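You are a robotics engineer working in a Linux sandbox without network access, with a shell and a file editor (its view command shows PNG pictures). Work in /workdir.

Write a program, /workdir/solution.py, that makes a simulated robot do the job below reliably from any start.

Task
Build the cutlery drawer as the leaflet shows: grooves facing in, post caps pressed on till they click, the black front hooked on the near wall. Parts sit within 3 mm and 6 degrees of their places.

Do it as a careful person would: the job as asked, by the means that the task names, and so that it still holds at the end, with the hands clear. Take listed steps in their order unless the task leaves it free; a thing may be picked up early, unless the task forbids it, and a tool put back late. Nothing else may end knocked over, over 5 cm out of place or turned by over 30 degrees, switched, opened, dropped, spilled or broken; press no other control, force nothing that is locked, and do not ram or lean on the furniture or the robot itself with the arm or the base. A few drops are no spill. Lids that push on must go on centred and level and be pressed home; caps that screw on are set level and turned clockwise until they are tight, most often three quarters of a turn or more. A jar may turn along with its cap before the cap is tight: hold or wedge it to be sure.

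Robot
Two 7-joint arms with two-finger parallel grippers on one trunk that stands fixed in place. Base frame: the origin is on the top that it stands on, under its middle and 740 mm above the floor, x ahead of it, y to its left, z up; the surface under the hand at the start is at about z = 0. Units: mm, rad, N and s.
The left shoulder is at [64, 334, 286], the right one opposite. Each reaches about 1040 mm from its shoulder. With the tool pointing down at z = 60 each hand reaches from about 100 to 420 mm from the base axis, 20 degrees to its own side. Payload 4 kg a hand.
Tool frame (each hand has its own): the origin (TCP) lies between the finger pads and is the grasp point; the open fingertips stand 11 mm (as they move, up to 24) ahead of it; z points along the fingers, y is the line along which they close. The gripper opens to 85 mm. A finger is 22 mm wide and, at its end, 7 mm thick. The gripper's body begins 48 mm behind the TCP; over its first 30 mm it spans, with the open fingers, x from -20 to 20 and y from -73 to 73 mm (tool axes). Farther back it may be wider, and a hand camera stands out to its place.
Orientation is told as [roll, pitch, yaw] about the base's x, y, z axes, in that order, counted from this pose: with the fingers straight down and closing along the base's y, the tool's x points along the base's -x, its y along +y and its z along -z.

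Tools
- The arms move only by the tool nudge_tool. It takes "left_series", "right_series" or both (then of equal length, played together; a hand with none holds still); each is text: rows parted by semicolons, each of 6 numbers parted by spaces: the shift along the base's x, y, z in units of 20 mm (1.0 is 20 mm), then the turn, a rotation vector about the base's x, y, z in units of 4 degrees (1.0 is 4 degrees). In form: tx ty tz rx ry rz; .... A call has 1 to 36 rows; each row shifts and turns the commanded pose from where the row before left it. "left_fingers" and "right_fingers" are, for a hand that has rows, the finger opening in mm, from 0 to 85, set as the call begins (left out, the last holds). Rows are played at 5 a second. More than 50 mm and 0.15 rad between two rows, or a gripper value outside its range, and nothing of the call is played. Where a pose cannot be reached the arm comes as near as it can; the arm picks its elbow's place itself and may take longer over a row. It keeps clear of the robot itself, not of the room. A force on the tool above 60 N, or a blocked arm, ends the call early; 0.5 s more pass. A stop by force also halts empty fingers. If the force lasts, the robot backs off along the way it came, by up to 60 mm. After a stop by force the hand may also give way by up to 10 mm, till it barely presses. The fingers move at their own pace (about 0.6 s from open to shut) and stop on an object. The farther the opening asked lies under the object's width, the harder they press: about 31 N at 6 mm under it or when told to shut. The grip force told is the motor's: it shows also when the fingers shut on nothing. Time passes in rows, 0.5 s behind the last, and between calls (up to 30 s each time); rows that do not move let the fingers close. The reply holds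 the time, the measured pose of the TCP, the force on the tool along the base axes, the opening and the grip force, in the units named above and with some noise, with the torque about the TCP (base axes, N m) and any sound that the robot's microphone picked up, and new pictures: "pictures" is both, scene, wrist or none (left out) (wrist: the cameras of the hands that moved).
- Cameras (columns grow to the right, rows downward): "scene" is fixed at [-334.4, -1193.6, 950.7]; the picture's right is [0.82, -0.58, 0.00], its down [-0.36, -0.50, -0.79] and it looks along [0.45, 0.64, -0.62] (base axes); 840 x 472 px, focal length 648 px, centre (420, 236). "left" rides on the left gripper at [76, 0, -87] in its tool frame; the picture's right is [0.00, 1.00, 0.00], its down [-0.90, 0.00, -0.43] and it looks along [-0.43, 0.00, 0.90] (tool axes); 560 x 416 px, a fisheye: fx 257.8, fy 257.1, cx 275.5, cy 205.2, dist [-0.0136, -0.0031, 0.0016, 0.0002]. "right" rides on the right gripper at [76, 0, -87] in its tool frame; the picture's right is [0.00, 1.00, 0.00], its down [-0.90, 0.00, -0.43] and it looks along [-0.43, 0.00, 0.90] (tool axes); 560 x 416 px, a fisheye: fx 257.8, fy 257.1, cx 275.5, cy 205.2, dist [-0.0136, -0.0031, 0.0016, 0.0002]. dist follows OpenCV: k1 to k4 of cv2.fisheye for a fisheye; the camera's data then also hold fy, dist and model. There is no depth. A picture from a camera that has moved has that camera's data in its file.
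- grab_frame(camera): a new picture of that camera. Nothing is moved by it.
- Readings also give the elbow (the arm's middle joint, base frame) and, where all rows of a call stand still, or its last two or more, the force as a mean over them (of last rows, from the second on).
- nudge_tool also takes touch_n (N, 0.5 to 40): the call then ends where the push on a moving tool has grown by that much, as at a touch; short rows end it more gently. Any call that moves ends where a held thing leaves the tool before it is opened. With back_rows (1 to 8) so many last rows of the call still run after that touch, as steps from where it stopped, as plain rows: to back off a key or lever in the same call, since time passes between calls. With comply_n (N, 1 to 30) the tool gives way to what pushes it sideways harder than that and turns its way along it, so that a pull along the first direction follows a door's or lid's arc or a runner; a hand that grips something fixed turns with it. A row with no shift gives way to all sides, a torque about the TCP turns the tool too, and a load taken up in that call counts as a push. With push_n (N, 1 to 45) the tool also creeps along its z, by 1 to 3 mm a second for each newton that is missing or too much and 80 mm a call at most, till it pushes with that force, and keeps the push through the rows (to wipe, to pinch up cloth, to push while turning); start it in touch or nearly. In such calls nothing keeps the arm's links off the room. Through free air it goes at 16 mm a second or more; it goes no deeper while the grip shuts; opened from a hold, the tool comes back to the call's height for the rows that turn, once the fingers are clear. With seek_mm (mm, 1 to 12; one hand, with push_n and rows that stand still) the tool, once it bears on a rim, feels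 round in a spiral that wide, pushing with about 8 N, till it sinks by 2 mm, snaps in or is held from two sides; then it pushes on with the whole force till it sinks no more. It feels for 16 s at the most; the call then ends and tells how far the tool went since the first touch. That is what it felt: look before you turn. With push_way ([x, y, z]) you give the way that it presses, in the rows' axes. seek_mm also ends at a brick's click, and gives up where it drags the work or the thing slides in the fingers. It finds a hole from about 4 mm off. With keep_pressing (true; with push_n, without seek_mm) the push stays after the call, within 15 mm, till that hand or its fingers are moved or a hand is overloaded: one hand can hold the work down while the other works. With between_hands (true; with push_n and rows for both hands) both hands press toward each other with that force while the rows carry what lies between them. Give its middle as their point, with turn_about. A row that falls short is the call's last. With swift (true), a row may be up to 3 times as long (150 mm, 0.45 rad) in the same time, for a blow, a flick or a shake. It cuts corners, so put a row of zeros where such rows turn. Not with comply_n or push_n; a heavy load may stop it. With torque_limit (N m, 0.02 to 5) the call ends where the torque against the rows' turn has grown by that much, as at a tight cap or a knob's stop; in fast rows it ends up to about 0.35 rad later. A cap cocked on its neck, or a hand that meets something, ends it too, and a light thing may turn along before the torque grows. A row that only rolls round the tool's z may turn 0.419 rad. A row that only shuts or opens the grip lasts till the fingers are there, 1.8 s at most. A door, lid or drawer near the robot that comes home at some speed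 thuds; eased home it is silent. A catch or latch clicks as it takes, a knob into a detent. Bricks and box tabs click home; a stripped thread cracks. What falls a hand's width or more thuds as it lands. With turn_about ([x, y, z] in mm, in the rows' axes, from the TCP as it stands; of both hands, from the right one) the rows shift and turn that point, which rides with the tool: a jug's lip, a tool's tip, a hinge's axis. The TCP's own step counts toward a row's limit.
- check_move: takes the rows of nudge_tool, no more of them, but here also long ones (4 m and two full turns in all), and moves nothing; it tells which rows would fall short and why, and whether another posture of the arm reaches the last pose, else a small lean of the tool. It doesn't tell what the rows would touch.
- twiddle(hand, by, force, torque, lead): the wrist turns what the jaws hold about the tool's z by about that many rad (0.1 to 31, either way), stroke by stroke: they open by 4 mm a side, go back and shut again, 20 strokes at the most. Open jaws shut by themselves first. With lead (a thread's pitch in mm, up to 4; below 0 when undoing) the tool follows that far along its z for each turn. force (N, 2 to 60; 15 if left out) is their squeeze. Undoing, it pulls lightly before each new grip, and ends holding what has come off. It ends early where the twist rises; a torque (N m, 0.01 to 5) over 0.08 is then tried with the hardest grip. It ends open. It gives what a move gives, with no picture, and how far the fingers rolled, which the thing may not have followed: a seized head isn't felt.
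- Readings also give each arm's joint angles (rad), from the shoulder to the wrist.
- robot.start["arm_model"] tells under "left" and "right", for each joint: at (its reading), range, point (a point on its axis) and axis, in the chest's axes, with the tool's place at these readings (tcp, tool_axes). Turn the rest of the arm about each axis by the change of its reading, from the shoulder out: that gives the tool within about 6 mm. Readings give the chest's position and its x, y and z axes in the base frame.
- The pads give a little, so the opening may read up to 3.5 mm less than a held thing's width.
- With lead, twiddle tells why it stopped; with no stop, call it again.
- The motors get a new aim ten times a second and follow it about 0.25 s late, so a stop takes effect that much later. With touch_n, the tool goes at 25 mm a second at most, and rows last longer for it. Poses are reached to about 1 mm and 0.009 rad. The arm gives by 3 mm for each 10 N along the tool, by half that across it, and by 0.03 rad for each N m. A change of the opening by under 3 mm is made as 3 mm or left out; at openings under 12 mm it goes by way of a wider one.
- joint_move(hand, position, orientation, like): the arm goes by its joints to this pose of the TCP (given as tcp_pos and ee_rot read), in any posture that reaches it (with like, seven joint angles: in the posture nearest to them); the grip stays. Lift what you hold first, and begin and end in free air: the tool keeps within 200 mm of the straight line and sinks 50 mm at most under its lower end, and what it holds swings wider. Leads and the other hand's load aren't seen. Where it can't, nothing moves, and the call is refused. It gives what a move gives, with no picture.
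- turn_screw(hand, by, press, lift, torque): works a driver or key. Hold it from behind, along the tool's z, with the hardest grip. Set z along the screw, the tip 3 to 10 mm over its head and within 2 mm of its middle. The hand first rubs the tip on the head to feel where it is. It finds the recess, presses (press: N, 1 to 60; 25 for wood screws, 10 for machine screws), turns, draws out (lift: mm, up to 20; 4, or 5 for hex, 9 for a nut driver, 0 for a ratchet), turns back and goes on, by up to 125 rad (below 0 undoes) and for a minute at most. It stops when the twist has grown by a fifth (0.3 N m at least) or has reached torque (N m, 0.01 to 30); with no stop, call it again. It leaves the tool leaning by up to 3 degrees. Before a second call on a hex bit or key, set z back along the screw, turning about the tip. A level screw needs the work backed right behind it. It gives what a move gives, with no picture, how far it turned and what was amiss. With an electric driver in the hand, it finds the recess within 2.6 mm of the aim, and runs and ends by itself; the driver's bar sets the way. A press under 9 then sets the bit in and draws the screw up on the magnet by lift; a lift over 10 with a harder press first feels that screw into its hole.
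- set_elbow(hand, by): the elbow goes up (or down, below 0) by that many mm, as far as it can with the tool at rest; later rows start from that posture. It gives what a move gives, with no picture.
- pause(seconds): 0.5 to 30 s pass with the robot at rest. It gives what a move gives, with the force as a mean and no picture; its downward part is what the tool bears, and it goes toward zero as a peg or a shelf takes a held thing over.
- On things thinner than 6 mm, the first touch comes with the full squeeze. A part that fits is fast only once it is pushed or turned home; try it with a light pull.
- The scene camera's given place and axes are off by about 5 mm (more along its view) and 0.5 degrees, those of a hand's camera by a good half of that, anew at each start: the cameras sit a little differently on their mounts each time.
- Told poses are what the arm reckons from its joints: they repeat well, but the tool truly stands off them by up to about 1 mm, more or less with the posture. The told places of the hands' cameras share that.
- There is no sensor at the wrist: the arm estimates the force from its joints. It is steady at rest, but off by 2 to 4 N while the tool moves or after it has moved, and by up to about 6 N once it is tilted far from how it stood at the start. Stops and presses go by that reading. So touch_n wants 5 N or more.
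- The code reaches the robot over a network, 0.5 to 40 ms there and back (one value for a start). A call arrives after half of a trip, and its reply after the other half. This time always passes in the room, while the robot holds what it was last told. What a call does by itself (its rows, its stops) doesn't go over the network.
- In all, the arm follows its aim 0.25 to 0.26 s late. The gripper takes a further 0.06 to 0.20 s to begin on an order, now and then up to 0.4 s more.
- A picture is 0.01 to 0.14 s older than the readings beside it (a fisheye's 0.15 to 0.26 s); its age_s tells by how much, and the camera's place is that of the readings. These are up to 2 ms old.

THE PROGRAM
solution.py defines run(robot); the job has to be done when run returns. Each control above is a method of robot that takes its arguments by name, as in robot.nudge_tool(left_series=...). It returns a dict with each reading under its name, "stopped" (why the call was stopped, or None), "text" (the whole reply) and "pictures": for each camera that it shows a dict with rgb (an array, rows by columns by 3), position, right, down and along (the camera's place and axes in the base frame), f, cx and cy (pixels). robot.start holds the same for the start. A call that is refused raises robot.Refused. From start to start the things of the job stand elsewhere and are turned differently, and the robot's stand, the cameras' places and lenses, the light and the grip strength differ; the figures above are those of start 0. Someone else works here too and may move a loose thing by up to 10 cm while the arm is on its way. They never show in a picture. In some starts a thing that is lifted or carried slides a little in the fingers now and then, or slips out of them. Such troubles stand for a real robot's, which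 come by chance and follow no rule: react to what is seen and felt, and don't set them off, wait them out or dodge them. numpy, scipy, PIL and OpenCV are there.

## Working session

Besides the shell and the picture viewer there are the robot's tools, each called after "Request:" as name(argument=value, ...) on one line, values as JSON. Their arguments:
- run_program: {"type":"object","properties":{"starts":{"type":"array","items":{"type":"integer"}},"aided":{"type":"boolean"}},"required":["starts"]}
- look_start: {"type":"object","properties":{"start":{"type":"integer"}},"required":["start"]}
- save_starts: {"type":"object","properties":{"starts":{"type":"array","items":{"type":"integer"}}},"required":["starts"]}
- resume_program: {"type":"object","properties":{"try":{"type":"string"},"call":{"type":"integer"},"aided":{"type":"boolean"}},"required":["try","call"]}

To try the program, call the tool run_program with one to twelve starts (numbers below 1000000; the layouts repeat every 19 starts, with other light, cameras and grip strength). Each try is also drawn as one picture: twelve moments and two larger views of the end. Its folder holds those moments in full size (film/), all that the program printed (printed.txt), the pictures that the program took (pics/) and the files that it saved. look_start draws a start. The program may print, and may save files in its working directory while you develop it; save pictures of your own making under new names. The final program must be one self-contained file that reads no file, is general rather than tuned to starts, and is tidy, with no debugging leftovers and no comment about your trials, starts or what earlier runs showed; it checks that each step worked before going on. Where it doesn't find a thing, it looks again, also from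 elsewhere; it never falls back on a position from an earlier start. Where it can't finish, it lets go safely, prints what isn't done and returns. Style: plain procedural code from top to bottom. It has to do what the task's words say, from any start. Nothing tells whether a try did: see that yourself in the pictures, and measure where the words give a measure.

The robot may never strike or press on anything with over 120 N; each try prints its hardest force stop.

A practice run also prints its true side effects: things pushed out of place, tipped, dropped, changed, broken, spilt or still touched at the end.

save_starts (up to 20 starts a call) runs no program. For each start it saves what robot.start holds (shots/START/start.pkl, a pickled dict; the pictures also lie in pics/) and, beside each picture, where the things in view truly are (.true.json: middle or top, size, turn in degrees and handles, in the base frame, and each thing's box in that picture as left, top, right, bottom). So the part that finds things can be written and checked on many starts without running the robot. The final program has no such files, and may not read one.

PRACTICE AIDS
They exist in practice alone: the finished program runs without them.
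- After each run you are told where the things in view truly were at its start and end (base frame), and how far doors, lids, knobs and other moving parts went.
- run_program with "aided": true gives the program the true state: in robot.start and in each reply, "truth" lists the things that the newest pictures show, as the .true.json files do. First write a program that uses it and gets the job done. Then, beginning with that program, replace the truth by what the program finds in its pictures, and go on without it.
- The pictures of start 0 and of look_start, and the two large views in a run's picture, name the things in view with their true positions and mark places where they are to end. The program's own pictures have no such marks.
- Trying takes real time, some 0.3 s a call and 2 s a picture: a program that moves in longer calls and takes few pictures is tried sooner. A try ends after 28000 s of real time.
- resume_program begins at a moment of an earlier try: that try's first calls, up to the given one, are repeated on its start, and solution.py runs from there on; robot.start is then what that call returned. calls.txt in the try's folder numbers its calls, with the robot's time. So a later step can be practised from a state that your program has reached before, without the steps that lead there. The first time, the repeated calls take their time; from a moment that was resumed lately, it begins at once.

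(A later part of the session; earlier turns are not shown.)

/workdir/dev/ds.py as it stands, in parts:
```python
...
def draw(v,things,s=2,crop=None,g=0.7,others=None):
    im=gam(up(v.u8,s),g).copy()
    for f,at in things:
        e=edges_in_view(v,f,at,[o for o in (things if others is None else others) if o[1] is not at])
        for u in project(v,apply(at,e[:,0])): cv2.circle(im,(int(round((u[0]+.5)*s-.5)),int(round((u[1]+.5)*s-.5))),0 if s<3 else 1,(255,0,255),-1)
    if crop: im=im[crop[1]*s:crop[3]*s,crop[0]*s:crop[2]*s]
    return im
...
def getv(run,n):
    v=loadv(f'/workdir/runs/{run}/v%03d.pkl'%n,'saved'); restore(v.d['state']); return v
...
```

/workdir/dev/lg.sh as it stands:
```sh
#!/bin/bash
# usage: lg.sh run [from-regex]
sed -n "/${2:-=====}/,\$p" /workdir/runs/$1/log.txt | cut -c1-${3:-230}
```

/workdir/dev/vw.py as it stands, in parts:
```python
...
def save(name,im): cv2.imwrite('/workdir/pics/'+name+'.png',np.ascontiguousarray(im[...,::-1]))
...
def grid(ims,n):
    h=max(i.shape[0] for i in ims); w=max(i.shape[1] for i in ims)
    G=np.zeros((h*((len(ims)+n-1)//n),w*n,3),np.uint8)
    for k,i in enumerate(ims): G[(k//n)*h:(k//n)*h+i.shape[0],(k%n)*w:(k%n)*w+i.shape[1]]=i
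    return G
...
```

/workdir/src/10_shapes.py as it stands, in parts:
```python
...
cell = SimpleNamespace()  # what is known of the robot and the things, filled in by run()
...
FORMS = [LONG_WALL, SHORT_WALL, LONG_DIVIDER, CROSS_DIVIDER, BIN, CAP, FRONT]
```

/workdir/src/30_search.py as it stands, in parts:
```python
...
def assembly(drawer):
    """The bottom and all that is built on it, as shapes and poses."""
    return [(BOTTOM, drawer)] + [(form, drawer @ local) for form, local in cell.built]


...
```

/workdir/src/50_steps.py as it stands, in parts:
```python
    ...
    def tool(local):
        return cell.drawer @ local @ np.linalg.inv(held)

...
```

```bash
cd /workdir && dev/lg.sh 011_start0 "===== 0" 200 | sed -n 1,110p
```

```text
===== 0 long wall 60.0
   77.3 l 15 to [240.  599.9 330. ] err [-1.1  0.9 -0.3] [ 0.1  0.2 -0.1] F [0.1, 0.4, 1.3] M [-0.2, 0.03, 0.09] w 85.1  
   82.1 r 21 to [345.3  43.8 163. ] err [ 0.1  1.1 -1.2] [0.2 0.1 0.1] F [0.7, -0.1, -3.4] M [0.04, 0.28, -0.08] w 45.1  
  view 15 pick_up
# near 0.63 0.94
# pre long wall right [345.59  45.86   4.38   0.     0.     1.57] [  0.    0.  -54.3   0.    0.    0. ]
   83.8 r 4 to [345.6  45.9  92.7] err [ 1.  -0.2  0. ] [ 0.2  0.1 -0.1] F [-0.6, 1.2, -0.2] M [-0.08, -0.07, -0.09] w 28.1  
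   85.7 r 7 to [345.6  45.9  58.7] err [-0.3  0.3 -0.3] [ 0.2  0.1 -0.1] F [0.1, 1.4, -1.6] M [-0.07, 0.07, 0.17] w 28.1 {'touch_n': 7} 
   87.2 r 3 to [345.6  45.9  58.7] err [-0.3  0.2 -0.3] [ 0.2  0.1 -0.1] F [0.1, 1.4, -1.5] M [-0.09, 0.08, 0.16] w 10.0  
   89.0 r 6 to [345.6  45.9 158.7] err [-0.1 -0.2  0.3] [ 0.2  0.1 -0.1] F [0.7, 0.7, -3.6] M [0.04, 0.3, 0.03] w 10.0  
   91.7 r 11 to [ 429.7 -281.   136.4] err [-0.8 -0.3  0.5] [-0.3 -0.1 -0.1] F [-0.5, 0.8, -0.5] M [0.06, 0.01, 0.07] w 10.0  
  view 16 sight
# held [ 0.79 -0.34  0.05] [-0.   -0.16  0.14] 107 0.66
# drawer [0.44 1.81 0.13] [-0.09 -0.06  0.08] 286 0.96
# room 67.0 [-0.   -0.02 -0.  ] 0.78
   92.7 r 2 to [ 430.4 -279.6  128.7] err [-0.1  0.3 -0.1] [ 0.2 -0.2 -0.3] F [-0.3, -0.3, -0.5] M [0.1, -0.03, 0.05] w 10.0 {'touch_n': 12} 
   93.4 r 1 to [ 430.4 -279.6  128.7] err [-0.2  0.2 -0.2] [ 0.2 -0.3  0.2] F [0.1, 0.4, -2.4] M [0.02, 0.09, 0.07] w 10.0  
# at rim 72.0 [ 0.358 -0.113 -0.201 -0.005 -0.003  0.004]
   96.7 r 14 to [ 430.4 -279.6  123.2] err [-0.2  0.2 -0.5] [ 0.2 -0.2  0.1] F [-2.1, 1.5, -1.7] M [-0.14, -0.24, 0.03] w 10.0  
# wiggled 0.8 -4.0 [-0.17 -0.16  0.05]
# room 12.0 [ 0.   -0.02 -0.  ] 0.78
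   99.4 r 11 to [ 430.4 -279.7   70.7] err [-0.2 -0.3 -0.4] [ 0.2 -0.2  0.2] F [-0.6, 2.0, 0.2] M [-0.21, -0.12, -0.08] w 10.0 {'touch_n': 12} 
  100.8 r 4 to [ 430.4 -279.7   64.2] err [0.3 0.3 2.4] [ 0.1 -0.2  0.1] F [-1.6, 0.6, 4.6] M [0.1, 0.1, -0.06] w 10.0 {'touch_n': 10} 
# seated -0.1
  101.9 r 3 to [ 430.4 -279.7   66.7] err [ 0.1  0.2 -0.1] [ 0.1 -0.2  0.1] F [-0.5, -0.3, -1.6] M [0.21, -0.13, -0.08] w 28.5  
  103.0 r 3 to [ 430.4 -279.7  106.7] err [-0.7  0.4  0.3] [ 0.1 -0.3  0.1] F [0.5, 1.0, -2.5] M [0.03, 0.1, 0.1] w 28.5  
  104.1 r 3 to [ 430.4 -279.7  172.5] err [-0.2  0.3  0.1] [ 0.1 -0.2  0.1] F [-0.1, 0.1, -1.9] M [0.11, -0.06, 0.0] w 45.5  
  view 17 fit_part
# drawer [-1.05 -0.28 -0.6 ] [ 0.01  0.   -0.01] 531 0.9
# built [ 0.12 -0.62 -0.22] [ 0.01 -0.06 -0.01] 189 0.98 0.93
===== 1 long wall 104.1
  108.9 r 21 to [ 240.  -600.1  330. ] err [-0.1  0.4  0.1] [-0.  -0.2  0.2] F [1.7, 0.5, -1.1] M [-0.02, 0.24, 0.0] w 45.5  
  112.5 l 15 to [290.5  43.9 164. ] err [ 0.1 -1.  -1.4] [ 0.   0.  -0.1] F [-0.6, 2.8, 0.4] M [-0.38, 0.03, 0.12] w 45.1  
  view 18 pick_up
# near 0.64 0.93
# pre long wall left [289.77  44.29   4.22   0.     0.     1.57] [  0.    0.  -54.3   0.    0.    0. ]
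  114.3 l 4 to [289.8  44.3  92.5] err [ 0.6  0.2 -0.3] [ 0.   0.  -0.1] F [0.0, 0.4, 2.3] M [-0.12, 0.23, 0.15] w 28.5  
  116.2 l 7 to [289.8  44.3  58.5] err [ 0.7 -0.5 -0.6] [-0.1  0.  -0.1] F [0.3, 1.8, 2.8] M [-0.39, 0.17, 0.08] w 28.5 {'touch_n': 7} 
  117.8 l 3 to [289.8  44.3  58.5] err [ 0.7 -0.5 -0.5] [-0.1  0.  -0.1] F [-0.1, 1.6, 2.8] M [-0.38, 0.17, 0.05] w 10.0  
  119.5 l 6 to [289.8  44.3 158.5] err [1.1 0.  0.6] [-0.1  0.  -0.1] F [-1.1, 0.8, -1.1] M [-0.19, 0.02, 0.0] w 10.0  
  125.4 l 27 to [ 248.5 -278.7  135.6] err [-0.2  0.4 -0.5] [-0.   0.2 -0. ] F [-2.1, -0.7, 0.0] M [0.0, -0.15, 0.08] w 10.0  
  view 19 sight
# held [1.34 1.43 0.16] [0.   0.07 0.24] 111 0.91
# drawer [ 0.46 -1.99 -0.69] [-0.04  0.02  0.02] 419 0.77
# room 67.0 [ 0.   -0.02 -0.  ] 0.78
  126.5 l 2 to [ 250.4 -279.3  127.1] err [-0.3  0.4 -0.3] [-0.1  0.2 -0.3] F [-2.0, -0.4, 0.1] M [-0.02, -0.22, 0.06] w 10.0 {'touch_n': 12} 
  127.3 l 1 to [ 250.4 -279.3  127.1] err [-0.2  0.4 -0. ] [-0.1  0.2 -0.3] F [-2.0, -0.4, 0.0] M [-0.02, -0.21, 0.04] w 10.0  
# at rim 72.0 [-0.385 -0.374 -0.016 -0.003 -0.001 -0.005]
  130.6 l 14 to [ 250.4 -279.3  121.6] err [-0.7  0.2  0.1] [-0.1  0.   0.1] F [-2.4, 2.0, -0.1] M [-0.31, -0.23, 0.18] w 10.0  
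# wiggled 0.8 -3.42 [-0.04 -0.06  0.1 ]
# room 12.0 [-0.   -0.02 -0.  ] 0.78
  133.3 l 11 to [ 250.5 -279.5   69.1] err [-0.5  0.3 -0.8] [0.1 0.2 0.1] F [0.2, 2.0, -0.5] M [-0.27, 0.26, 0.06] w 10.0 {'touch_n': 12} 
  134.6 l 4 to [ 250.5 -279.5   62.6] err [-0.4  0.3  3.3] [-0.1  0.   0.1] F [0.2, 2.9, 5.5] M [-0.19, 0.23, 0.11] w 10.0 {'touch_n': 10} 
# seated 0.78
  135.8 l 3 to [ 250.5 -279.5   65.1] err [-0.6  0.3 -0.5] [-0.1  0.   0.1] F [0.6, 1.4, -1.1] M [-0.3, 0.21, 0.04] w 28.5  
  136.9 l 3 to [ 250.5 -279.5  105.1] err [-0.3  0.5  0.2] [-0.1  0.   0.1] F [-2.7, 1.6, -1.6] M [-0.3, -0.17, 0.04] w 28.5  
  138.2 l 3 to [ 250.5 -279.5  171. ] err [-0.6  0.5 -0.1] [-0.2  0.   0. ] F [-1.9, 2.4, -0.1] M [-0.52, 0.0, 0.01] w 45.5  
  view 20 fit_part
# drawer [ 0.18 -0.13 -0.71] [-0.05  0.06 -0.08] 743 0.81
# built [-0.34 -0.03  0.63] [ 0.01 -0.02 -0.03] 194 0.94 0.65
===== 2 short wall 138.2
  143.6 l 23 to [240.  599.9 330. ] err [-1.2  1.5 -1.4] [-0.1 -0.1  0. ] F [-0.6, 0.9, 1.4] M [-0.15, 0.14, 0.11] w 45.5  
  145.9 r 9 to [ 262.4 -481.8  151.7] err [-0.3  1.   0.6] [-0.2 -0.1 -0.1] F [0.0, -0.3, -0.2] M [0.18, 0.06, -0.05] w 45.5  
  view 21 pick_up
# near 0.49 0.94
# pre short wall right [ 261.57 -480.57    4.38    0.      0.     -0.  ] [  2.12   0.   -55.17  -0.    -0.09  -0.  ]
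  147.5 r 4 to [ 263.7 -480.6   93.5] err [ 0.2 -0.1 -0.1] [-0.2 -0.1 -0.2] F [0.4, -0.2, -0.1] M [0.1, -0.12, -0.01] w 28.5  
  149.4 r 7 to [ 263.7 -480.6   59.5] err [ 0.3  0.5 -0.6] [-0.2 -0.  -0.2] F [-1.6, 0.4, 0.0] M [0.05, -0.19, 0.17] w 28.5 {'touch_n': 7} 
  151.1 r 3 to [ 263.7 -480.6   59.5] err [ 0.3  0.5 -0.5] [-0.1 -0.1 -0.2] F [-1.7, 0.7, -0.1] M [0.07, -0.2, 0.17] w 10.0  
  152.9 r 6 to [ 263.7 -480.6  159.5] err [-0.1  0.2  0.1] [-0.2 -0.2 -0.2] F [-0.5, 1.3, -3.7] M [-0.15, 0.04, -0.06] w 10.0  
  158.8 r 27 to [ 337.9 -151.6  134.8] err [ 0.3  1.3 -0.3] [-0.   0.   0.3] F [0.8, 0.5, -1.4] M [-0.05, 0.11, -0.08] w 10.0  
  view 22 sight
# held [ 1.26 -0.1  -2.8 ] [0.01 0.34 0.64] 89 0.78
# drawer [-0.29  1.28  1.64] [ 0.1  -0.01  0.03] 713 0.91
# room 67.0 [-0.   -0.01 -0.  ] 0.79
  159.8 r 2 to [ 339.  -150.5  126. ] err [ 0.7  0.4 -0.3] [0.  0.4 0. ] F [-1.0, 0.4, -0.8] M [0.05, -0.19, 0.07] w 10.0 {'touch_n': 12} 
  160.5 r 1 to [ 339.  -150.5  126. ] err [ 0.4  0.7 -0.5] [ 0.1 -0.1 -0.1] F [0.2, -0.3, 0.5] M [0.1, 0.18, 0.05] w 10.0  
# at rim 72.0 [-0.485 -0.821 -0.456 -0.002  0.001 -0.001]
  163.8 r 14 to [ 339.  -150.5  120.5] err [-0.4  0.4  0.4] [ 0.  -0.1 -0.1] F [-4.7, 1.1, 1.2] M [0.04, -0.11, 0.02] w 10.0  
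# wiggled 0.8 -3.06 [-0.01  0.06 -0.09]
# room 12.0 [-0.02 -0.02 -0.  ] 0.78
  165.5 r 11 to [ 339.  -150.6   68. ] err [-1.8  0.6 35.5] [ 0.1 -0.1 -0.1] F [0.4, 0.5, -2.0] M [0.12, -0.11, 0.04] w 10.0 {'touch_n': 12} ["stopped in row 6 (right hand): the force on the tool chan
  166.9 r 22 to [ 339.  -150.6   61.5] err [-1.5  0.7 40.6] [ 0.  -0.1 -0.1] F [0.7, 0.6, -1.2] M [0.09, -0.02, 0.0] w 10.0 {'touch_n': 10} ["stopped in row 4 (right hand): the force on the tool chang
# seated 38.14
  168.1 r 3 to [ 339.  -150.6   64. ] err [-1.1  0.1  0.1] [0.  0.2 0.2] F [0.1, -0.3, -0.8] M [0.08, 0.01, 0.18] w 28.5  
  169.2 r 3 to [ 339.  -150.6  104. ] err [-1.2  0.1  0.4] [0.  0.2 0.2] F [-0.1, -0.1, -1.0] M [0.16, -0.05, -0.11] w 28.5  
  170.3 r 3 to [ 339.  -150.6  156.5] err [-1.   0.1  0.1] [0.1 0.1 0.2] F [-0.2, 0.1, -2.7] M [0.01, -0.13, 0.03] w 45.1  
  view 23 fit_part
# drawer [ 1.09 -0.3   0.17] [ 0.03 -0.02 -0.05] 749 0.89
# built [ 0.01 -1.08  0.08] [0.04 0.   0.58] 126 0.51 0.0
===== 3 short wall 170.3
  176.1 r 26 to [ 261.6 -524.7  151.5] err [-1.1 -1.4 -0.2] [ 0.1 -0.2  0.2] F [0.4, 1.5, 0.0] M [-0.23, 0.17, 0.07] w 45.1  
  view 24 pick_up
# near 0.66 0.94
# pre short wall right [ 261.81 -524.67    4.36    0.      0.      0.  ] [  0.    0.  -54.3   0.    0.    0. ]
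  177.7 r 4 to [ 261.8 -524.7   92.7] err [-0.4  0.1 -0.6] [ 0.1 -0.1  0.2] F [1.1, 0.9, -1.1] M [0.06, 0.09, -0.03] w 28.5  
  179.7 r 7 to [ 261.8 -524.7   58.7] err [-0.6 -0.3  0. ] [ 0.1 -0.2  0.1] F [0.3, -0.4, -0.8] M [0.07, 0.05, -0.04] w 28.5 {'touch_n': 7} 
  181.2 r 3 to [ 261.8 -524.7   58.7] err [-0.6 -0.3  0.1] [ 0.1 -0.2  0.1] F [1.2, -0.9, -1.2] M [0.21, 0.17, -0.08] w 10.0  
  182.9 r 6 to [ 261.8 -524.7  158.7] err [-0.4  0.1  1.1] [ 0.1 -0.2  0.1] F [-0.6, 0.7, -2.1] M [-0.02, -0.09, 0.03] w 10.0  
  184.6 r 6 to [ 339.9 -410.8  136.9] err [-0.1  0.3  0.7] [0.1 0.  0.2] F [1.0, -0.1, -1.7] M [0.04, 0.13, 0.12] w 10.0  
  view 25 sight
# held [ 0.73  0.81 -3.77] [0.   0.46 0.15] 81 0.81
# drawer [ 0.9  -0.07 -0.25] [-0.01  0.05 -0.02] 663 0.78
# room 67.0 [-0.   -0.01 -0.  ] 0.79
  185.8 r 3 to [ 340.1 -410.1  124.9] err [0.1 0.3 0.5] [ 0.1 -0.5  0.1] F [-0.2, 1.2, -0.3] M [-0.1, 0.01, 0.11] w 10.0 {'touch_n': 12} 
  186.6 r 1 to [ 340.1 -410.1  124.9] err [0.4 0.4 0.1] [-0.1  0.3  0.1] F [-1.6, 1.1, -1.1] M [-0.09, -0.2, -0.04] w 10.0  
# at rim 72.0 [ 0.177  0.352  0.076 -0.001  0.004  0.002]
  189.9 r 14 to [ 340.1 -410.1  119.4] err [ 0.8 -0.1  1.2] [0.1 0.3 0.1] F [2.6, 0.8, 3.2] M [0.09, -0.04, -0.08] w 10.0  
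# wiggled 0.8 -2.32 [0.06 0.25 0.11]
# room 12.0 [ 0.   -0.02  0.  ] 0.78
```

```bash
cd /workdir && dev/lg.sh 011_start1 "===== 5" 200 | sed -n 1,130p
```

```text
===== 5 cross divider 206.5
  209.9 l 14 to [ 330.5 -118.3  141.7] err [-0.7  0.8 -0.4] [-0.1  0.2 -0.1] F [-0.2, 1.0, -1.1] M [-0.24, -0.01, -0.06] w 44.8  
  view 30 pick_up
# near 0.54 0.88
# pre cross divider left [ 310.59 -117.55    3.88    0.      0.     -0.01] [ 20.     0.   -42.26   0.     0.     0.  ]
  211.7 l 4 to [ 330.6 -117.7   74.1] err [-0.6  0.5 -0.1] [ 0.   0.2 -0.2] F [0.3, -0.4, -0.4] M [-0.1, 0.02, 0.0] w 26.0  
  213.4 l 6 to [ 330.6 -117.7   46.1] err [-0.8  0.5 -0.8] [ 0.1  0.2 -0.2] F [1.0, 1.1, 0.2] M [-0.15, 0.18, -0.07] w 26.0 {'touch_n': 7} 
  214.7 l 3 to [ 330.6 -117.7   46.1] err [-0.7  0.3 -0.8] [ 0.   0.2 -0.1] F [1.0, 0.4, 0.5] M [-0.25, 0.18, 0.08] w 6.0  
  216.4 l 6 to [ 330.6 -117.7  146.1] err [-0.5  0.3 -0.1] [ 0.1  0.2 -0.1] F [0.0, 0.6, -2.0] M [-0.3, 0.04, -0.08] w 6.0  
  218.5 l 8 to [409.9 107.4 123.8] err [-0.8  0.9  0.5] [-0.1  0.3 -0.1] F [0.0, 1.0, -0.4] M [-0.19, 0.04, 0.06] w 6.0  
  view 31 sight
# held [-0.05 -1.14  0.32] [-0.   -0.03  0.07] 73 0.82
# drawer [ 0.43 -0.46  0.51] [ 0.01 -0.05 -0.02] 863 0.92
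# room 67.0 [ 0.07 -0.02  0.61] 0.48
  219.5 l 2 to [410.3 105.9 116.6] err [-0.3 -0.1 -0.5] [ 0.1 -0.2 -0. ] F [-0.2, 0.7, 0.2] M [-0.27, 0.13, 0.01] w 6.0 {'touch_n': 12} 
  220.2 l 1 to [410.3 105.9 116.6] err [-0.2 -0.  -0.3] [ 0.1 -0.2  0.1] F [-0.2, 0.7, 0.2] M [-0.27, 0.13, 0.01] w 6.0  
# at rim 72.0 [-0.053  0.003 -0.372  0.001 -0.003  0.001]
  223.6 l 14 to [410.3 105.9 111.1] err [-0.4  0.1  0.3] [ 0.1 -0.2  0.1] F [0.3, -0.4, 0.4] M [-0.16, 0.2, -0.06] w 6.0  
# wiggled 0.8 -3.27 [ 0.05 -0.18  0.08]
# room 49 [0.04 0.04 0.62] -0.25
  224.7 l 3 to [410.2 106.   98.6] err [-0.3  0.   0.2] [ 0.1 -0.2  0.1] F [-0.5, -0.6, 0.3] M [0.05, 0.08, 0.0] w 6.0 {'touch_n': 12} 
# at rim 54 [-0.193  0.055  0.128  0.001 -0.003  0.001]
  228.0 l 14 to [410.2 106.   93.1] err [-0.1 -0.3  0.1] [ 0.1 -0.2  0.1] F [-0.6, -0.7, -0.2] M [0.12, -0.17, -0.09] w 6.0  
# wiggled 0.8 -3.47 [ 0.05 -0.18  0.08]
# room 28 [0.41 0.07 0.61] -0.26
  229.4 l 4 to [410.5 106.   77.6] err [-0.1 -0.1 -0. ] [ 0.1 -0.2 -0. ] F [-0.4, 0.1, 0.6] M [-0.27, -0.03, 0.01] w 6.0 {'touch_n': 12} 
# at rim 33 [-0.019 -0.013 -0.071  0.001 -0.003 -0.   ]
  232.7 l 14 to [410.5 106.   72.1] err [ 0.2 -0.2  0.1] [-0.1 -0.2  0.1] F [-0.5, 0.5, -0.1] M [-0.13, -0.01, 0.03] w 6.0  
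# wiggled 0.8 -3.47 [-0.06 -0.18  0.09]
# room 12.0 [0.48 0.15 0.6 ] -0.18
  233.8 l 3 to [410.6 106.   58.6] err [-0.3 -0.6  0.4] [ 0.1 -0.2 -0. ] F [0.4, -0.8, 0.1] M [0.05, 0.05, 0.08] w 6.0 {'touch_n': 12} 
  235.1 l 4 to [410.6 106.   52.1] err [ 0.  -0.6  1.2] [ 0.1 -0.2 -0. ] F [-0.3, -0.2, 1.5] M [0.12, 0.02, 0.07] w 6.0 {'touch_n': 10} 
# seated -1.39
  236.2 l 3 to [410.6 106.   54.6] err [-0.2 -0.4  0.1] [-0.1 -0.1 -0. ] F [0.3, -0.4, 0.3] M [-0.06, 0.16, -0.01] w 26.0  
  237.3 l 3 to [410.6 106.   94.6] err [ 0.2 -0.1  0.7] [-0.2 -0.1 -0. ] F [0.3, 0.1, -0.2] M [-0.12, 0.02, -0.18] w 26.0  
  238.4 l 3 to [410.6 106.  149.1] err [-0.6 -0.5  0.9] [-0.2 -0.2  0.1] F [1.3, 0.3, -1.2] M [-0.08, 0.11, -0.02] w 44.8  
  view 32 fit_part
# drawer [-0.57  1.78  0.18] [0.19 0.07 0.01] 1031 0.89
# built [ 0.   -0.62  0.2 ] [ 0.02 -0.01 -0.02] 119 0.93 0.0
===== 6 cross divider 238.4
  240.7 l 8 to [ 330.5 -161.5  142.7] err [ 0.3 -0.2 -0.2] [0.1 0.3 0.1] F [0.5, 0.4, -0.4] M [-0.11, 0.19, 0.03] w 44.8  
  view 33 pick_up
# near 0.8 0.89
# pre cross divider left [ 310.2  -160.89    4.06    0.      0.     -0.  ] [ 20.     0.   -42.26   0.     0.     0.  ]
  242.2 l 4 to [ 330.2 -160.9   74.3] err [-0.  -0.5 -0.3] [ 0.3 -0.1  0.2] F [0.2, -0.5, -0.3] M [-0.03, 0.08, 0.01] w 26.0  
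  244.0 l 6 to [ 330.2 -160.9   46.3] err [ 0.4 -0.1 -0.1] [ 0.2 -0.1  0.2] F [-0.2, 0.7, 0.4] M [-0.15, 0.07, 0.1] w 26.0 {'touch_n': 7} 
  245.5 l 3 to [ 330.2 -160.9   46.3] err [-0.  -0.2  0.1] [-0.1 -0.2  0.1] F [0.3, 0.3, 0.3] M [-0.17, 0.18, 0.02] w 6.0  
  247.2 l 6 to [ 330.2 -160.9  146.3] err [-0.1  0.2  0.6] [-0.1 -0.2  0.1] F [0.6, -0.9, -1.8] M [0.03, 0.18, -0.06] w 6.0  
  249.9 l 11 to [410.4 171.9 125.3] err [-0.1  0.3  1. ] [-0.1 -0.2 -0.2] F [1.1, 0.1, -0.2] M [0.01, 0.32, -0.04] w 6.0  
  view 34 sight
# held [ 2.61 -0.94  0.4 ] [ 0.   -0.06 -0.02] 74 0.91
# drawer [ 0.2  -1.76  0.03] [-0.05  0.05 -0.09] 964 0.93
# room 67.0 [ 0.13 -0.02  0.61] 0.48
  250.9 l 2 to [408.3 169.4 117.7] err [ 0.1 -0.4  0.3] [-0.1 -0.2  0.1] F [1.4, 0.0, -0.6] M [-0.06, 0.32, -0.04] w 6.0 {'touch_n': 12} 
  251.7 l 1 to [408.3 169.4 117.7] err [-0.2 -0.6 -0.1] [-0.1 -0.2  0.1] F [1.2, 0.4, -0.8] M [-0.07, 0.32, -0.05] w 6.0  
# at rim 72.0 [-0.035 -0.681 -0.161 -0.002 -0.003  0.002]
  255.0 l 14 to [408.2 169.4 112.2] err [0.3 0.  0.9] [-0.1  0.5  0.1] F [0.0, 0.5, 2.5] M [-0.26, 0.33, -0.12] w 6.0  
# wiggled 0.8 -2.47 [-0.09  0.47  0.09]
# room 49 [ 0.35 -0.02  0.59] -0.01
  256.1 l 3 to [408.4 169.4  99.7] err [ 1.  -0.1  1.2] [-0.1  0.6  0.2] F [1.6, 0.5, 2.8] M [-0.1, 0.57, 0.0] w 6.0 {'touch_n': 12} 
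# at rim 54 [ 0.563 -0.248  1.372 -0.002  0.01   0.004]
  259.4 l 14 to [408.4 169.4  94.2] err [ 0.5 -0.7  0.9] [-0.1  0.4  0.1] F [0.3, 1.3, 3.4] M [-0.23, 0.37, 0.0] w 6.0  
# wiggled 0.8 -2.5 [-0.09  0.35  0.1 ]
# room 28 [0.45 0.05 0.6 ] -0.29
  260.8 l 4 to [408.4 169.5  78.7] err [ 0.2 -0.6  1. ] [-0.1  0.6  0.1] F [-0.1, -0.3, 3.0] M [-0.01, 0.44, 0.04] w 6.0 {'touch_n': 12} 
# at rim 33 [-0.258 -0.708  1.169 -0.002  0.01   0.002]
  264.1 l 14 to [408.4 169.5  73.2] err [-0.5 -0.4  0.7] [-0.1  0.4  0.2] F [1.0, 0.6, 2.1] M [-0.07, 0.5, 0.03] w 6.0  
# wiggled 0.8 -2.7 [-0.09  0.35  0.15]
# room 12.0 [0.48 0.15 0.58] -0.18
  265.2 l 3 to [408.4 169.6  59.7] err [ 0.  -0.5 13.8] [0.  0.1 0.1] F [0.8, 0.2, 0.1] M [-0.07, 0.08, 0.0] w 6.0 {'touch_n': 12} ["stopped in row 3 (left hand): the force on the tool changed by as m
  266.5 l 11 to [408.3 169.7  53.2] err [ 0.4 -1.  20.3] [ 0.  -0.   0.2] F [0.4, 0.5, -0.5] M [-0.14, 0.12, 0.04] w 6.0 {'touch_n': 10} ["stopped in row 4 (left hand): the force on the tool changed b
# seated 17.78
  267.6 l 3 to [408.4 169.6  55.7] err [-0.5 -0.1  0.2] [ 0.  -0.  -0.3] F [-0.4, 0.2, -0.4] M [-0.16, 0.02, 0.17] w 26.0  
  268.7 l 3 to [408.4 169.6  95.7] err [-0.4  0.4 -0.5] [ 0.  -0.  -0.3] F [-0.7, 1.7, -0.2] M [-0.25, -0.1, -0.12] w 26.0  
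  269.8 l 3 to [408.4 169.6 150.2] err [0.1 0.6 0.2] [ 0.  -0.2 -0.3] F [-0.4, -0.1, 0.0] M [-0.02, -0.02, -0.11] w 44.8  
  view 35 fit_part
# drawer [0.76 0.5  0.84] [0.01 0.1  0.17] 1132 0.88
# built [-0.01 -1.    0.41] [ 0.03 -0.   -0.35] 119 0.87 0.0
===== 7 cross divider 269.8
  272.7 l 11 to [ 287.4 -205.1  142. ] err [-0.7  0.7 -0.3] [-0.1  0.  -0.1] F [-0.4, -0.7, -0.5] M [0.08, 0.02, -0.19] w 44.8  
  view 36 pick_up
# near 0.67 0.86
# pre cross divider left [ 310.19 -205.2     4.12    0.      0.     -0.  ] [-20.     0.   -42.26   0.     0.     0.  ]
  274.3 l 4 to [ 290.2 -205.1   74.4] err [0.5 0.2 0.3] [-0.1  0.   0. ] F [-0.6, -0.4, -0.4] M [-0.14, 0.11, -0.1] w 26.0  
  276.0 l 6 to [ 290.2 -205.1   46.4] err [ 0.2 -0.2 -0.3] [-0.1  0.   0. ] F [0.1, 0.4, 0.3] M [-0.1, 0.11, -0.05] w 26.0 {'touch_n': 7} 
  277.5 l 3 to [ 290.2 -205.1   46.4] err [ 0.2 -0.3 -0.2] [-0.1  0.  -0.5] F [0.1, 0.0, 0.3] M [-0.13, 0.01, 0.0] w 6.0  
  279.2 l 6 to [ 290.2 -205.1  146.4] err [0.  0.  0.1] [ 0.  -0.  -0.5] F [-0.5, 0.3, -2.0] M [-0.06, -0.12, -0.11] w 6.0  
  282.3 l 13 to [371.8 234.6 126.2] err [-1.1  0.7  1.9] [-0.4 -0.2 -0.5] F [-1.4, -0.5, 3.0] M [-0.1, -0.12, -0.17] w 6.0  
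  view 37 sight
# held [-8.9  -0.45  0.79] [-0.   -0.22  0.37] 92 0.6
# drawer [-0.57  0.78 -2.26] [ 0.1  -0.13 -0.46] 1266 0.68
# room 67.0 [ 0.19 -0.02  0.61] 0.48
  283.9 l 3 to [380.6 234.7 116.8] err [-4.   0.4  3.8] [ 0.1  0.4 -0.5] F [1.0, -1.0, -0.7] M [0.04, 0.12, 0.01] w 6.0 {'touch_n': 12} ["stopped in row 3 (left hand): the force on the tool changed by
  284.6 l 1 to [380.6 234.7 116.8] err [-1.4 -0.8  1.8] [-0.1 -0.3  0. ] F [-4.5, -0.1, 4.9] M [0.08, -0.02, -0.04] w 6.0  
# at rim 72.0 [-1.169 -0.865  1.858 -0.001 -0.004  0.   ]
  287.9 l 14 to [380.5 234.7 111.3] err [-3.5 -0.9  2.6] [ 0.  -0.3  0. ] F [-9.0, -1.1, 7.3] M [0.04, 0.24, -0.05] w 6.0  
# wiggled 0.8 -0.85 [ 0.04 -0.25  0.02]
  291.3 l 14 to [380.5 234.7 111.3] err [-3.5 -0.7  2.5] [-0.1 -0.3  0.1] F [-9.7, -0.3, 7.1] M [-0.02, 0.05, -0.15] w 6.0  
# wiggled 1.3 -0.95 [-0.08 -0.25  0.13]
  294.6 l 14 to [380.5 234.7 111.3] err [-3.4 -0.7  2.5] [-0.1  0.   0. ] F [-10.5, -1.1, 8.1] M [0.12, 0.03, -0.25] w 6.0  
# wiggled 2.0 -1.0 [-0.08  0.03  0.02]
# room 49 [ 0.38 -0.02  0.61] 0.11
  296.0 l 3 to [380.7 234.8  98.8] err [-6.5 -1.   7.2] [0.1 0.3 0.1] F [-0.1, 0.4, 0.9] M [-0.18, 0.32, -0.11] w 6.0 {'touch_n': 12} ["stopped in row 3 (left hand): the force on the tool changed by a
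# at rim 54 [-6.705 -0.851  7.146  0.002  0.005  0.002]
  299.3 l 14 to [380.7 234.8  93.3] err [-5.8 -0.7  9.1] [ 0.2  0.4 -0.3] F [-16.2, 0.5, 30.3] M [-0.13, 0.23, -0.06] w 6.0  
# wiggled 0.8 5.52 [ 0.16  0.43 -0.27]
  302.6 l 14 to [380.7 234.8  93.3] err [-6.  -0.3  7.8] [-0.2  0.3 -0.3] F [-15.3, 0.5, 26.2] M [-0.14, 0.15, -0.17] w 6.0  
# wiggled 1.3 4.23 [-0.19  0.32 -0.33]
  305.9 l 14 to [380.7 234.8  93.3] err [-6.1 -0.4  6.9] [ 0.1  0.4 -0.4] F [-15.8, 0.7, 23.5] M [-0.03, 0.2, -0.04] w 6.0  
# wiggled 2.0 3.31 [ 0.1   0.43 -0.38]
# room 28 [0.45 0.04 0.55] -0.29
  307.2 l 4 to [380.7 234.9  77.8] err [-5.  -0.  17.4] [-0.2  0.4 -0.2] F [0.9, 0.7, -8.0] M [-0.25, 0.0, -0.02] w 6.0 {'touch_n': 12} ["stopped in row 3 (left hand): the force on the tool changed by
# at rim 33 [-5.36  -0.137 17.312 -0.003  0.008 -0.004]
  310.5 l 14 to [380.7 234.9  72.3] err [-2.5 -0.5 14.6] [ 0.2 -0.3 -0.3] F [-11.2, 3.1, 32.1] M [0.11, -0.02, 0.01] w 6.0  
# wiggled 0.8 11.16 [ 0.21 -0.26 -0.34]
  313.8 l 14 to [380.7 234.9  72.3] err [-2.3 -0.7 13.6] [ 0.6 -0.4 -0.3] F [-10.7, 1.8, 29.1] M [0.02, 0.11, -0.12] w 6.0  
# wiggled 1.3 10.19 [ 0.55 -0.37 -0.33]
  317.1 l 14 to [380.7 234.9  72.3] err [-2.3 -0.8 12.8] [ 0.3  0.  -0.5] F [-9.3, 1.5, 26.8] M [-0.04, 0.29, 0.01] w 6.0  
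# wiggled 2.0 9.31 [ 0.33  0.03 -0.45]
# room 12.0 [0.46 0.16 0.56] -0.17
  318.3 l 3 to [380.6 235.1  58.8] err [-0.6 -0.7 19.7] [ 0.2 -0.1 -0.3] F [-0.2, 0.3, -7.5] M [0.0, 0.21, -0.15] w 6.0 {'touch_n': 12} ["stopped in row 3 (left hand): the force on the tool changed by
  319.8 l 14 to [380.6 235.1  52.3] err [-0.3 -0.5 26.4] [-0.1  0.2 -0.2] F [-1.3, 0.3, -1.6] M [-0.11, -0.2, 0.03] w 6.0 {'touch_n': 10} ["stopped in row 5 (left hand): the force on the tool changed 
# seated 23.87
  321.8 l 3 to [380.6 235.1  54.8] err [ 3.4 -1.3 18.7] [ 0.6 -1.6  0. ] F [-5.3, 3.0, 45.8] M [0.01, -0.08, 0.03] w 32.8  
  322.8 l 3 to [380.6 235.1  94.8] err [ 1.  -0.4 -1.4] [ 0.  -0.6  0.2] F [0.4, -0.6, -0.7] M [0.06, 0.15, -0.1] w 25.6  ['stopped in row 3 (left hand): the held thing left the tool; the commanded po
  324.1 l 3 to [380.6 235.1 149.3] err [ 0.2 -0.1  0.2] [ 0.2  0.  -0.3] F [-0.4, 1.6, -1.8] M [-0.32, 0.07, -0.11] w 44.8  
  view 38 fit_part
# drawer [-0.09 -0.23  1.15] [-0.17 -0.03  0.31] 1235 0.81
# built [-0.02 -0.52  0.46] [ 0.01 -0.01 -0.69] 119 0.93 0.0
===== 8 bin 324.1
```

```bash
cd /workdir && cat > /tmp/a.py <<'E'
exec(open('dev/ds.py').read())
ims=[]
for run,n in (('011_start1',31),('011_start1',34),('011_start0',22),('011_start0',25)):
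    v=getv(run,n); f=[f for f in FORMS if f.name==v.d['form']][0]
    things=assembly(cell.drawer)+[(f,v.tool@v.d['held'])]
    ims.append(draw(v,things,2,g=0.8))
save('a',grid(ims,2))
E
python /tmp/a.py; cat dev/vw.py | head -50
```

```text
import sys,pickle,cv2,numpy as np,glob,os
def load(f): return pickle.load(open(f,'rb'))
def rays(pic,uv):
    uv=np.asarray(uv,float)
    x=(uv[...,0]-pic['cx'])/pic['f']; y=(uv[...,1]-pic['cy'])/pic.get('fy',pic['f'])
    if 'dist' in pic:
        k=pic['dist']; td=np.hypot(x,y); t=td.copy()
        for _ in range(8): t=td/(1+k[0]*t**2+k[1]*t**4+k[2]*t**6+k[3]*t**8)
        s=np.sin(t)/np.maximum(td,1e-9); d=np.stack([x*s,y*s,np.cos(t)],-1)
    else: d=np.stack([x,y,np.ones_like(x)],-1)
    return d@np.array([pic['right'],pic['down'],pic['along']])
def proj(pic,P):
    c=(np.asarray(P,float)-pic['position'])@np.array([pic['right'],pic['down'],pic['along']]).T
    if 'dist' in pic:
        k=pic['dist']; r=np.hypot(c[...,0],c[...,1]); t=np.arctan2(r,c[...,2])
        s=t*(1+k[0]*t**2+k[1]*t**4+k[2]*t**6+k[3]*t**8)/np.maximum(r,1e-9)
        return np.stack([c[...,0]*s*pic['f']+pic['cx'],c[...,1]*s*pic['fy']+pic['cy']],-1)
    return np.stack([c[...,0]/c[...,2]*pic['f']+pic['cx'],c[...,1]/c[...,2]*pic['f']+pic['cy']],-1)
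def plane(pic,o,eu,ev,w,h,res):
    u,v=np.meshgrid(np.arange(int(w/res))*res,np.arange(int(h/res))*res)
    P=np.array(o,float)+u[...,None]*np.array(eu,float)+v[...,None]*np.array(ev,float)
    m=proj(pic,P).astype(np.float32)
    return cv2.remap(np.ascontiguousarray(pic['rgb']),m[...,0],m[...,1],cv2.INTER_CUBIC)
def save(name,im): cv2.imwrite('/workdir/pics/'+name+'.png',np.ascontiguousarray(im[...,::-1]))
def up(im,s): return cv2.resize(im,None,fx=s,fy=s,interpolation=cv2.INTER_CUBIC)
def grid(ims,n):
    h=max(i.shape[0] for i in ims); w=max(i.shape[1] for i in ims)
    G=np.zeros((h*((len(ims)+n-1)//n),w*n,3),np.uint8)
    for k,i in enumerate(ims): G[(k//n)*h:(k//n)*h+i.shape[0],(k%n)*w:(k%n)*w+i.shape[1]]=i
    return G
def gam(im,g=0.6): return (255*(im/255.)**g).astype(np.uint8)
def top(pic,cx,cy,z,wx,wy,res,tick=10,g=0.75):
    """rows = +x, columns = +y"""
    im=gam(plane(pic,[cx-wx/2,cy-wy/2,z],[0,1,0],[1,0,0],wy,wx,res),g).copy()
    if tick:
        for k in range(-40,41):
            a=int(round((wy/2+k*tick)/res)); b=int(round((wx/2+k*tick)/res))
            c=(255,0,0) if k==0 else (255,255,0)
            cv2.line(im,(a,0),(a,8 if k%5 else 16),c,1); cv2.line(im,(0,b),(8 if k%5 else 16,b),c,1)
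            for j in range(-40,41):
                cv2.circle(im,(a,int(round((wx/2+j*tick)/res))),1,(255,0,0) if j==0 and k==0 else (0,255,255),-1)
    return im
def side(pic,c,eu,w,h,res,tick=5,g=0.6):
    eu=np.array(eu,float); o=np.array(c,float)-eu*w/2+np.array([0,0,h/2])
    im=gam(plane(pic,o,eu,[0,0,-1],w,h,res),g).copy()
    for k in range(-40,41):
        for j in range(-40,41):
            cv2.circle(im,(int(round((w/2+k*tick)/res)),int(round((h/2+j*tick)/res))),1,(255,0,0) if j==0 or k==0 else (0,255,255),-1)
    return im
```

View /workdir/pics/a.png

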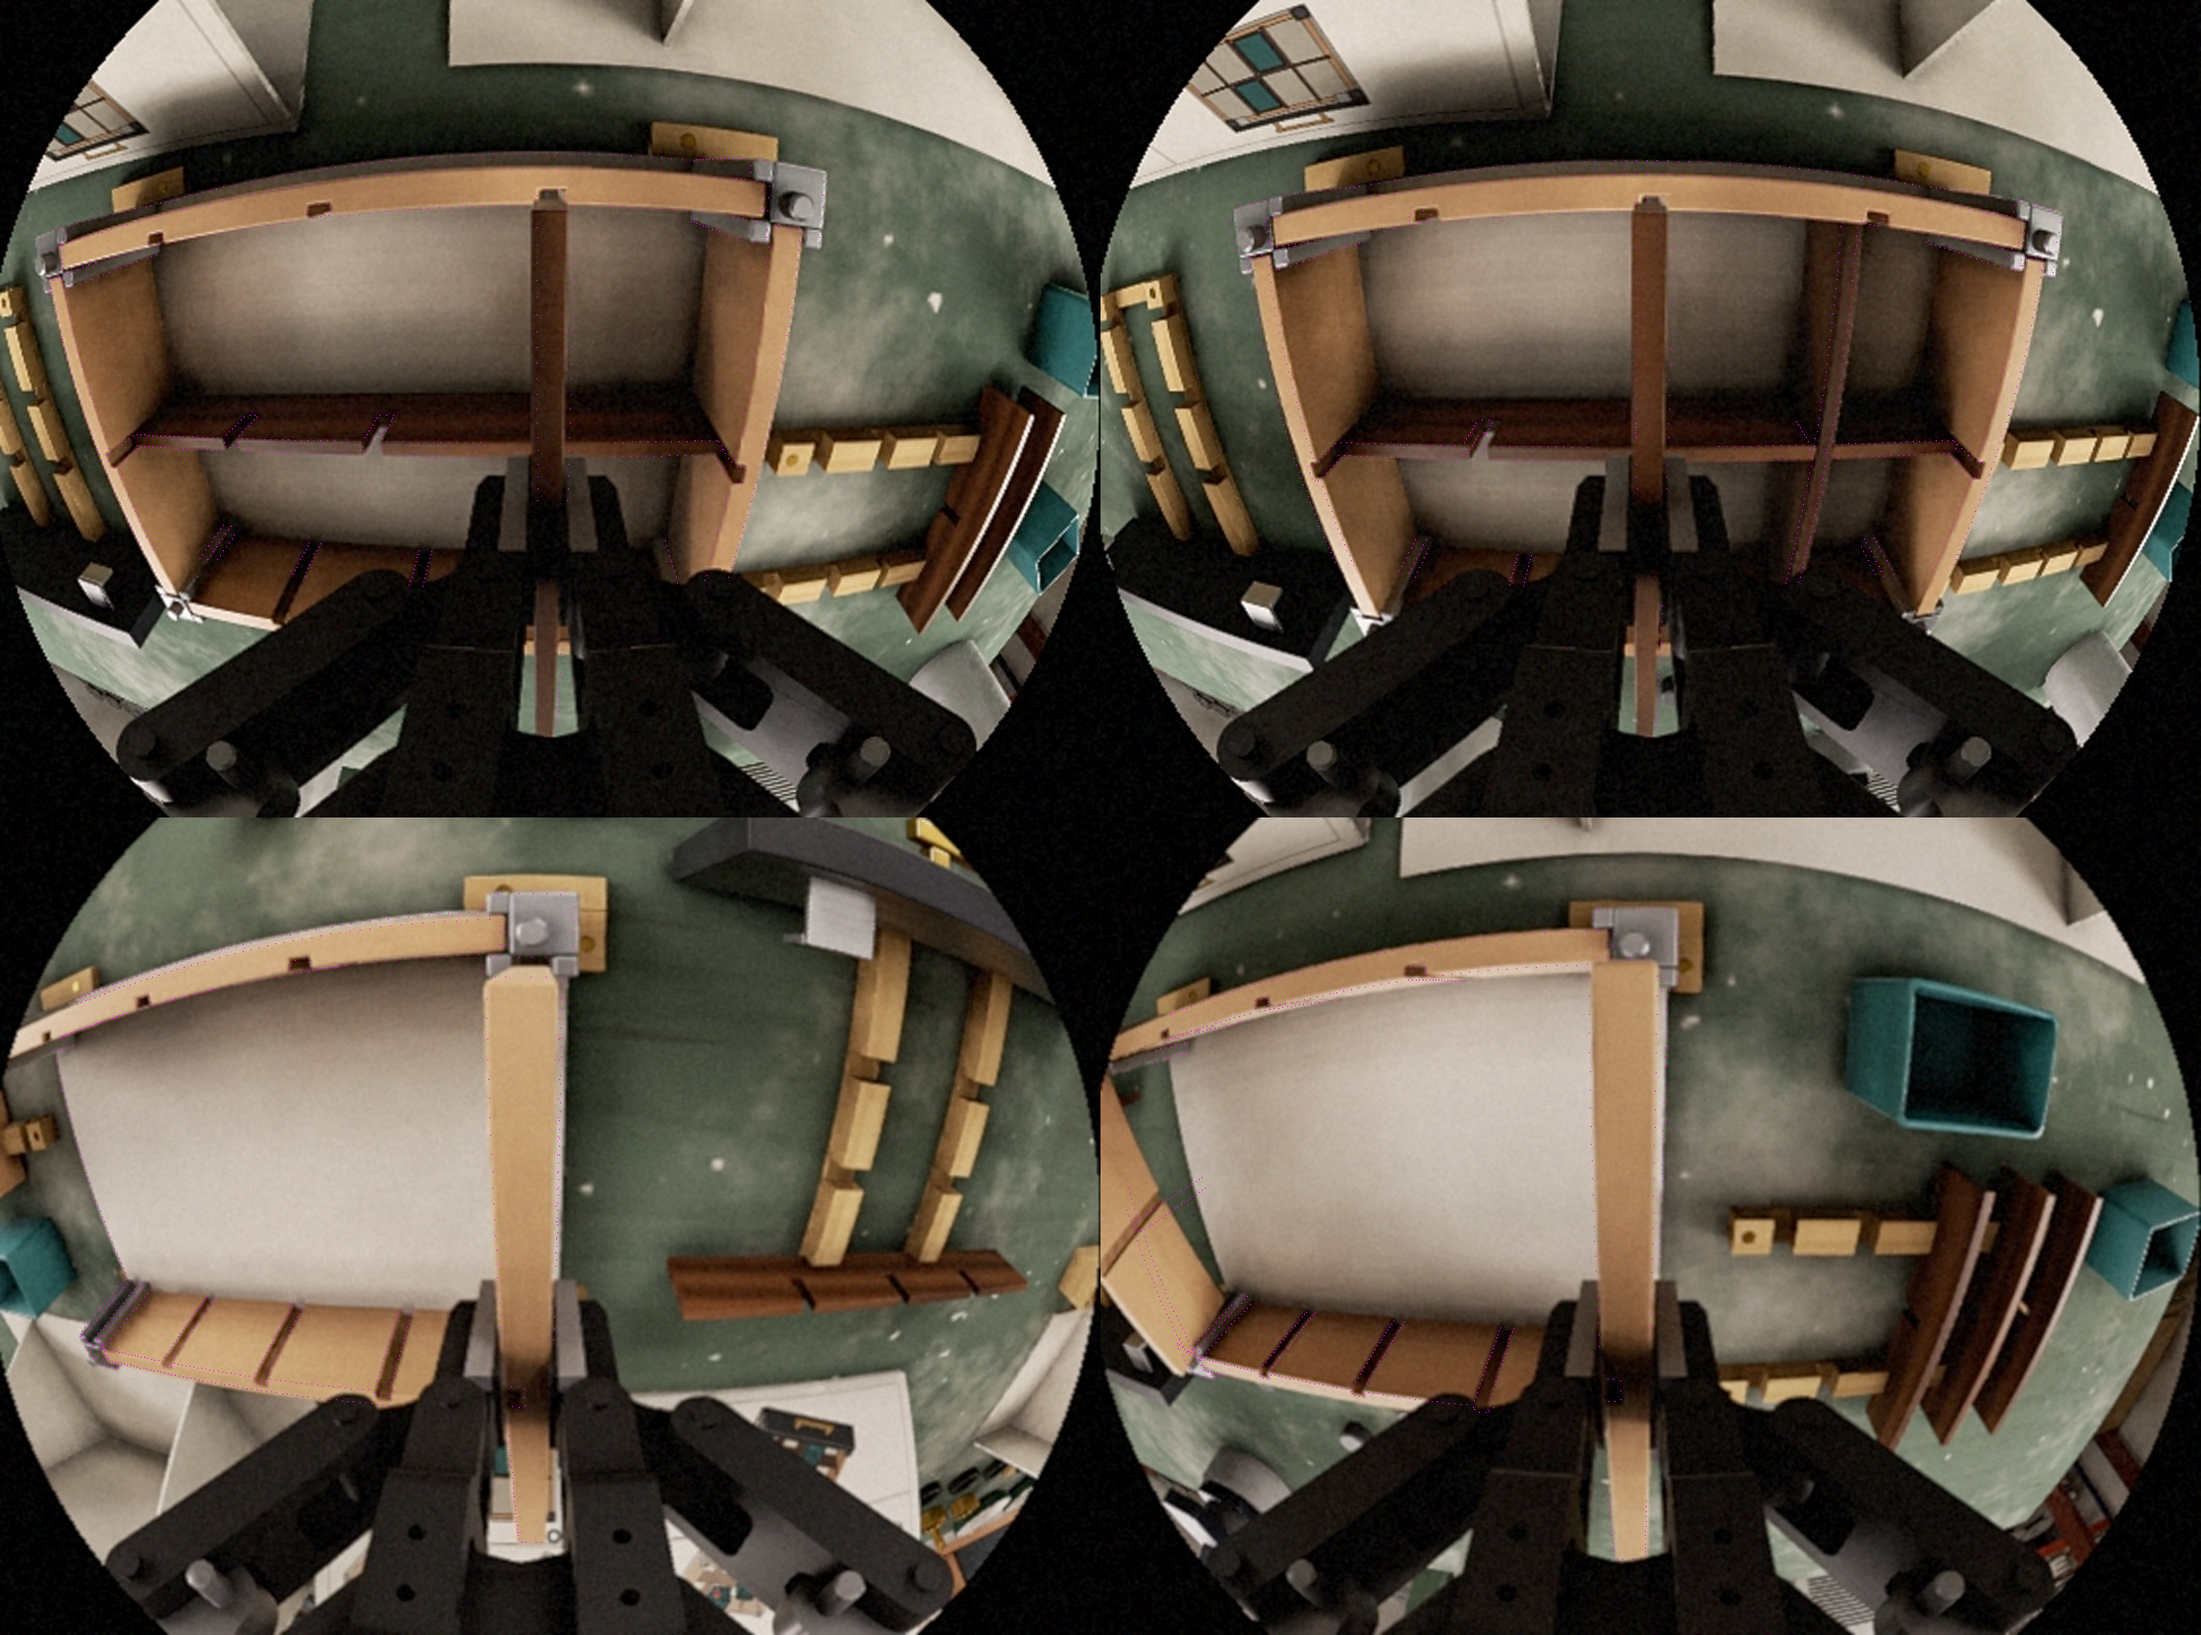

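```bash
cd /workdir && cat > /tmp/a.py <<'E'
exec(open('dev/ds.py').read())
ims=[]
for run,n,c in (('011_start1',31,(250,80,310,130)),('011_start1',34,(250,80,310,130)),('011_start0',22,(235,30,305,90)),('011_start0',25,(235,30,305,90))):
    v=getv(run,n); f=[f for f in FORMS if f.name==v.d['form']][0]
    things=assembly(cell.drawer)+[(f,v.tool@v.d['held'])]
    ims.append(draw(v,things,10,crop=c,g=0.7))
save('a',grid(ims,2))
E
python /tmp/a.py
```

```text
(no output)
```

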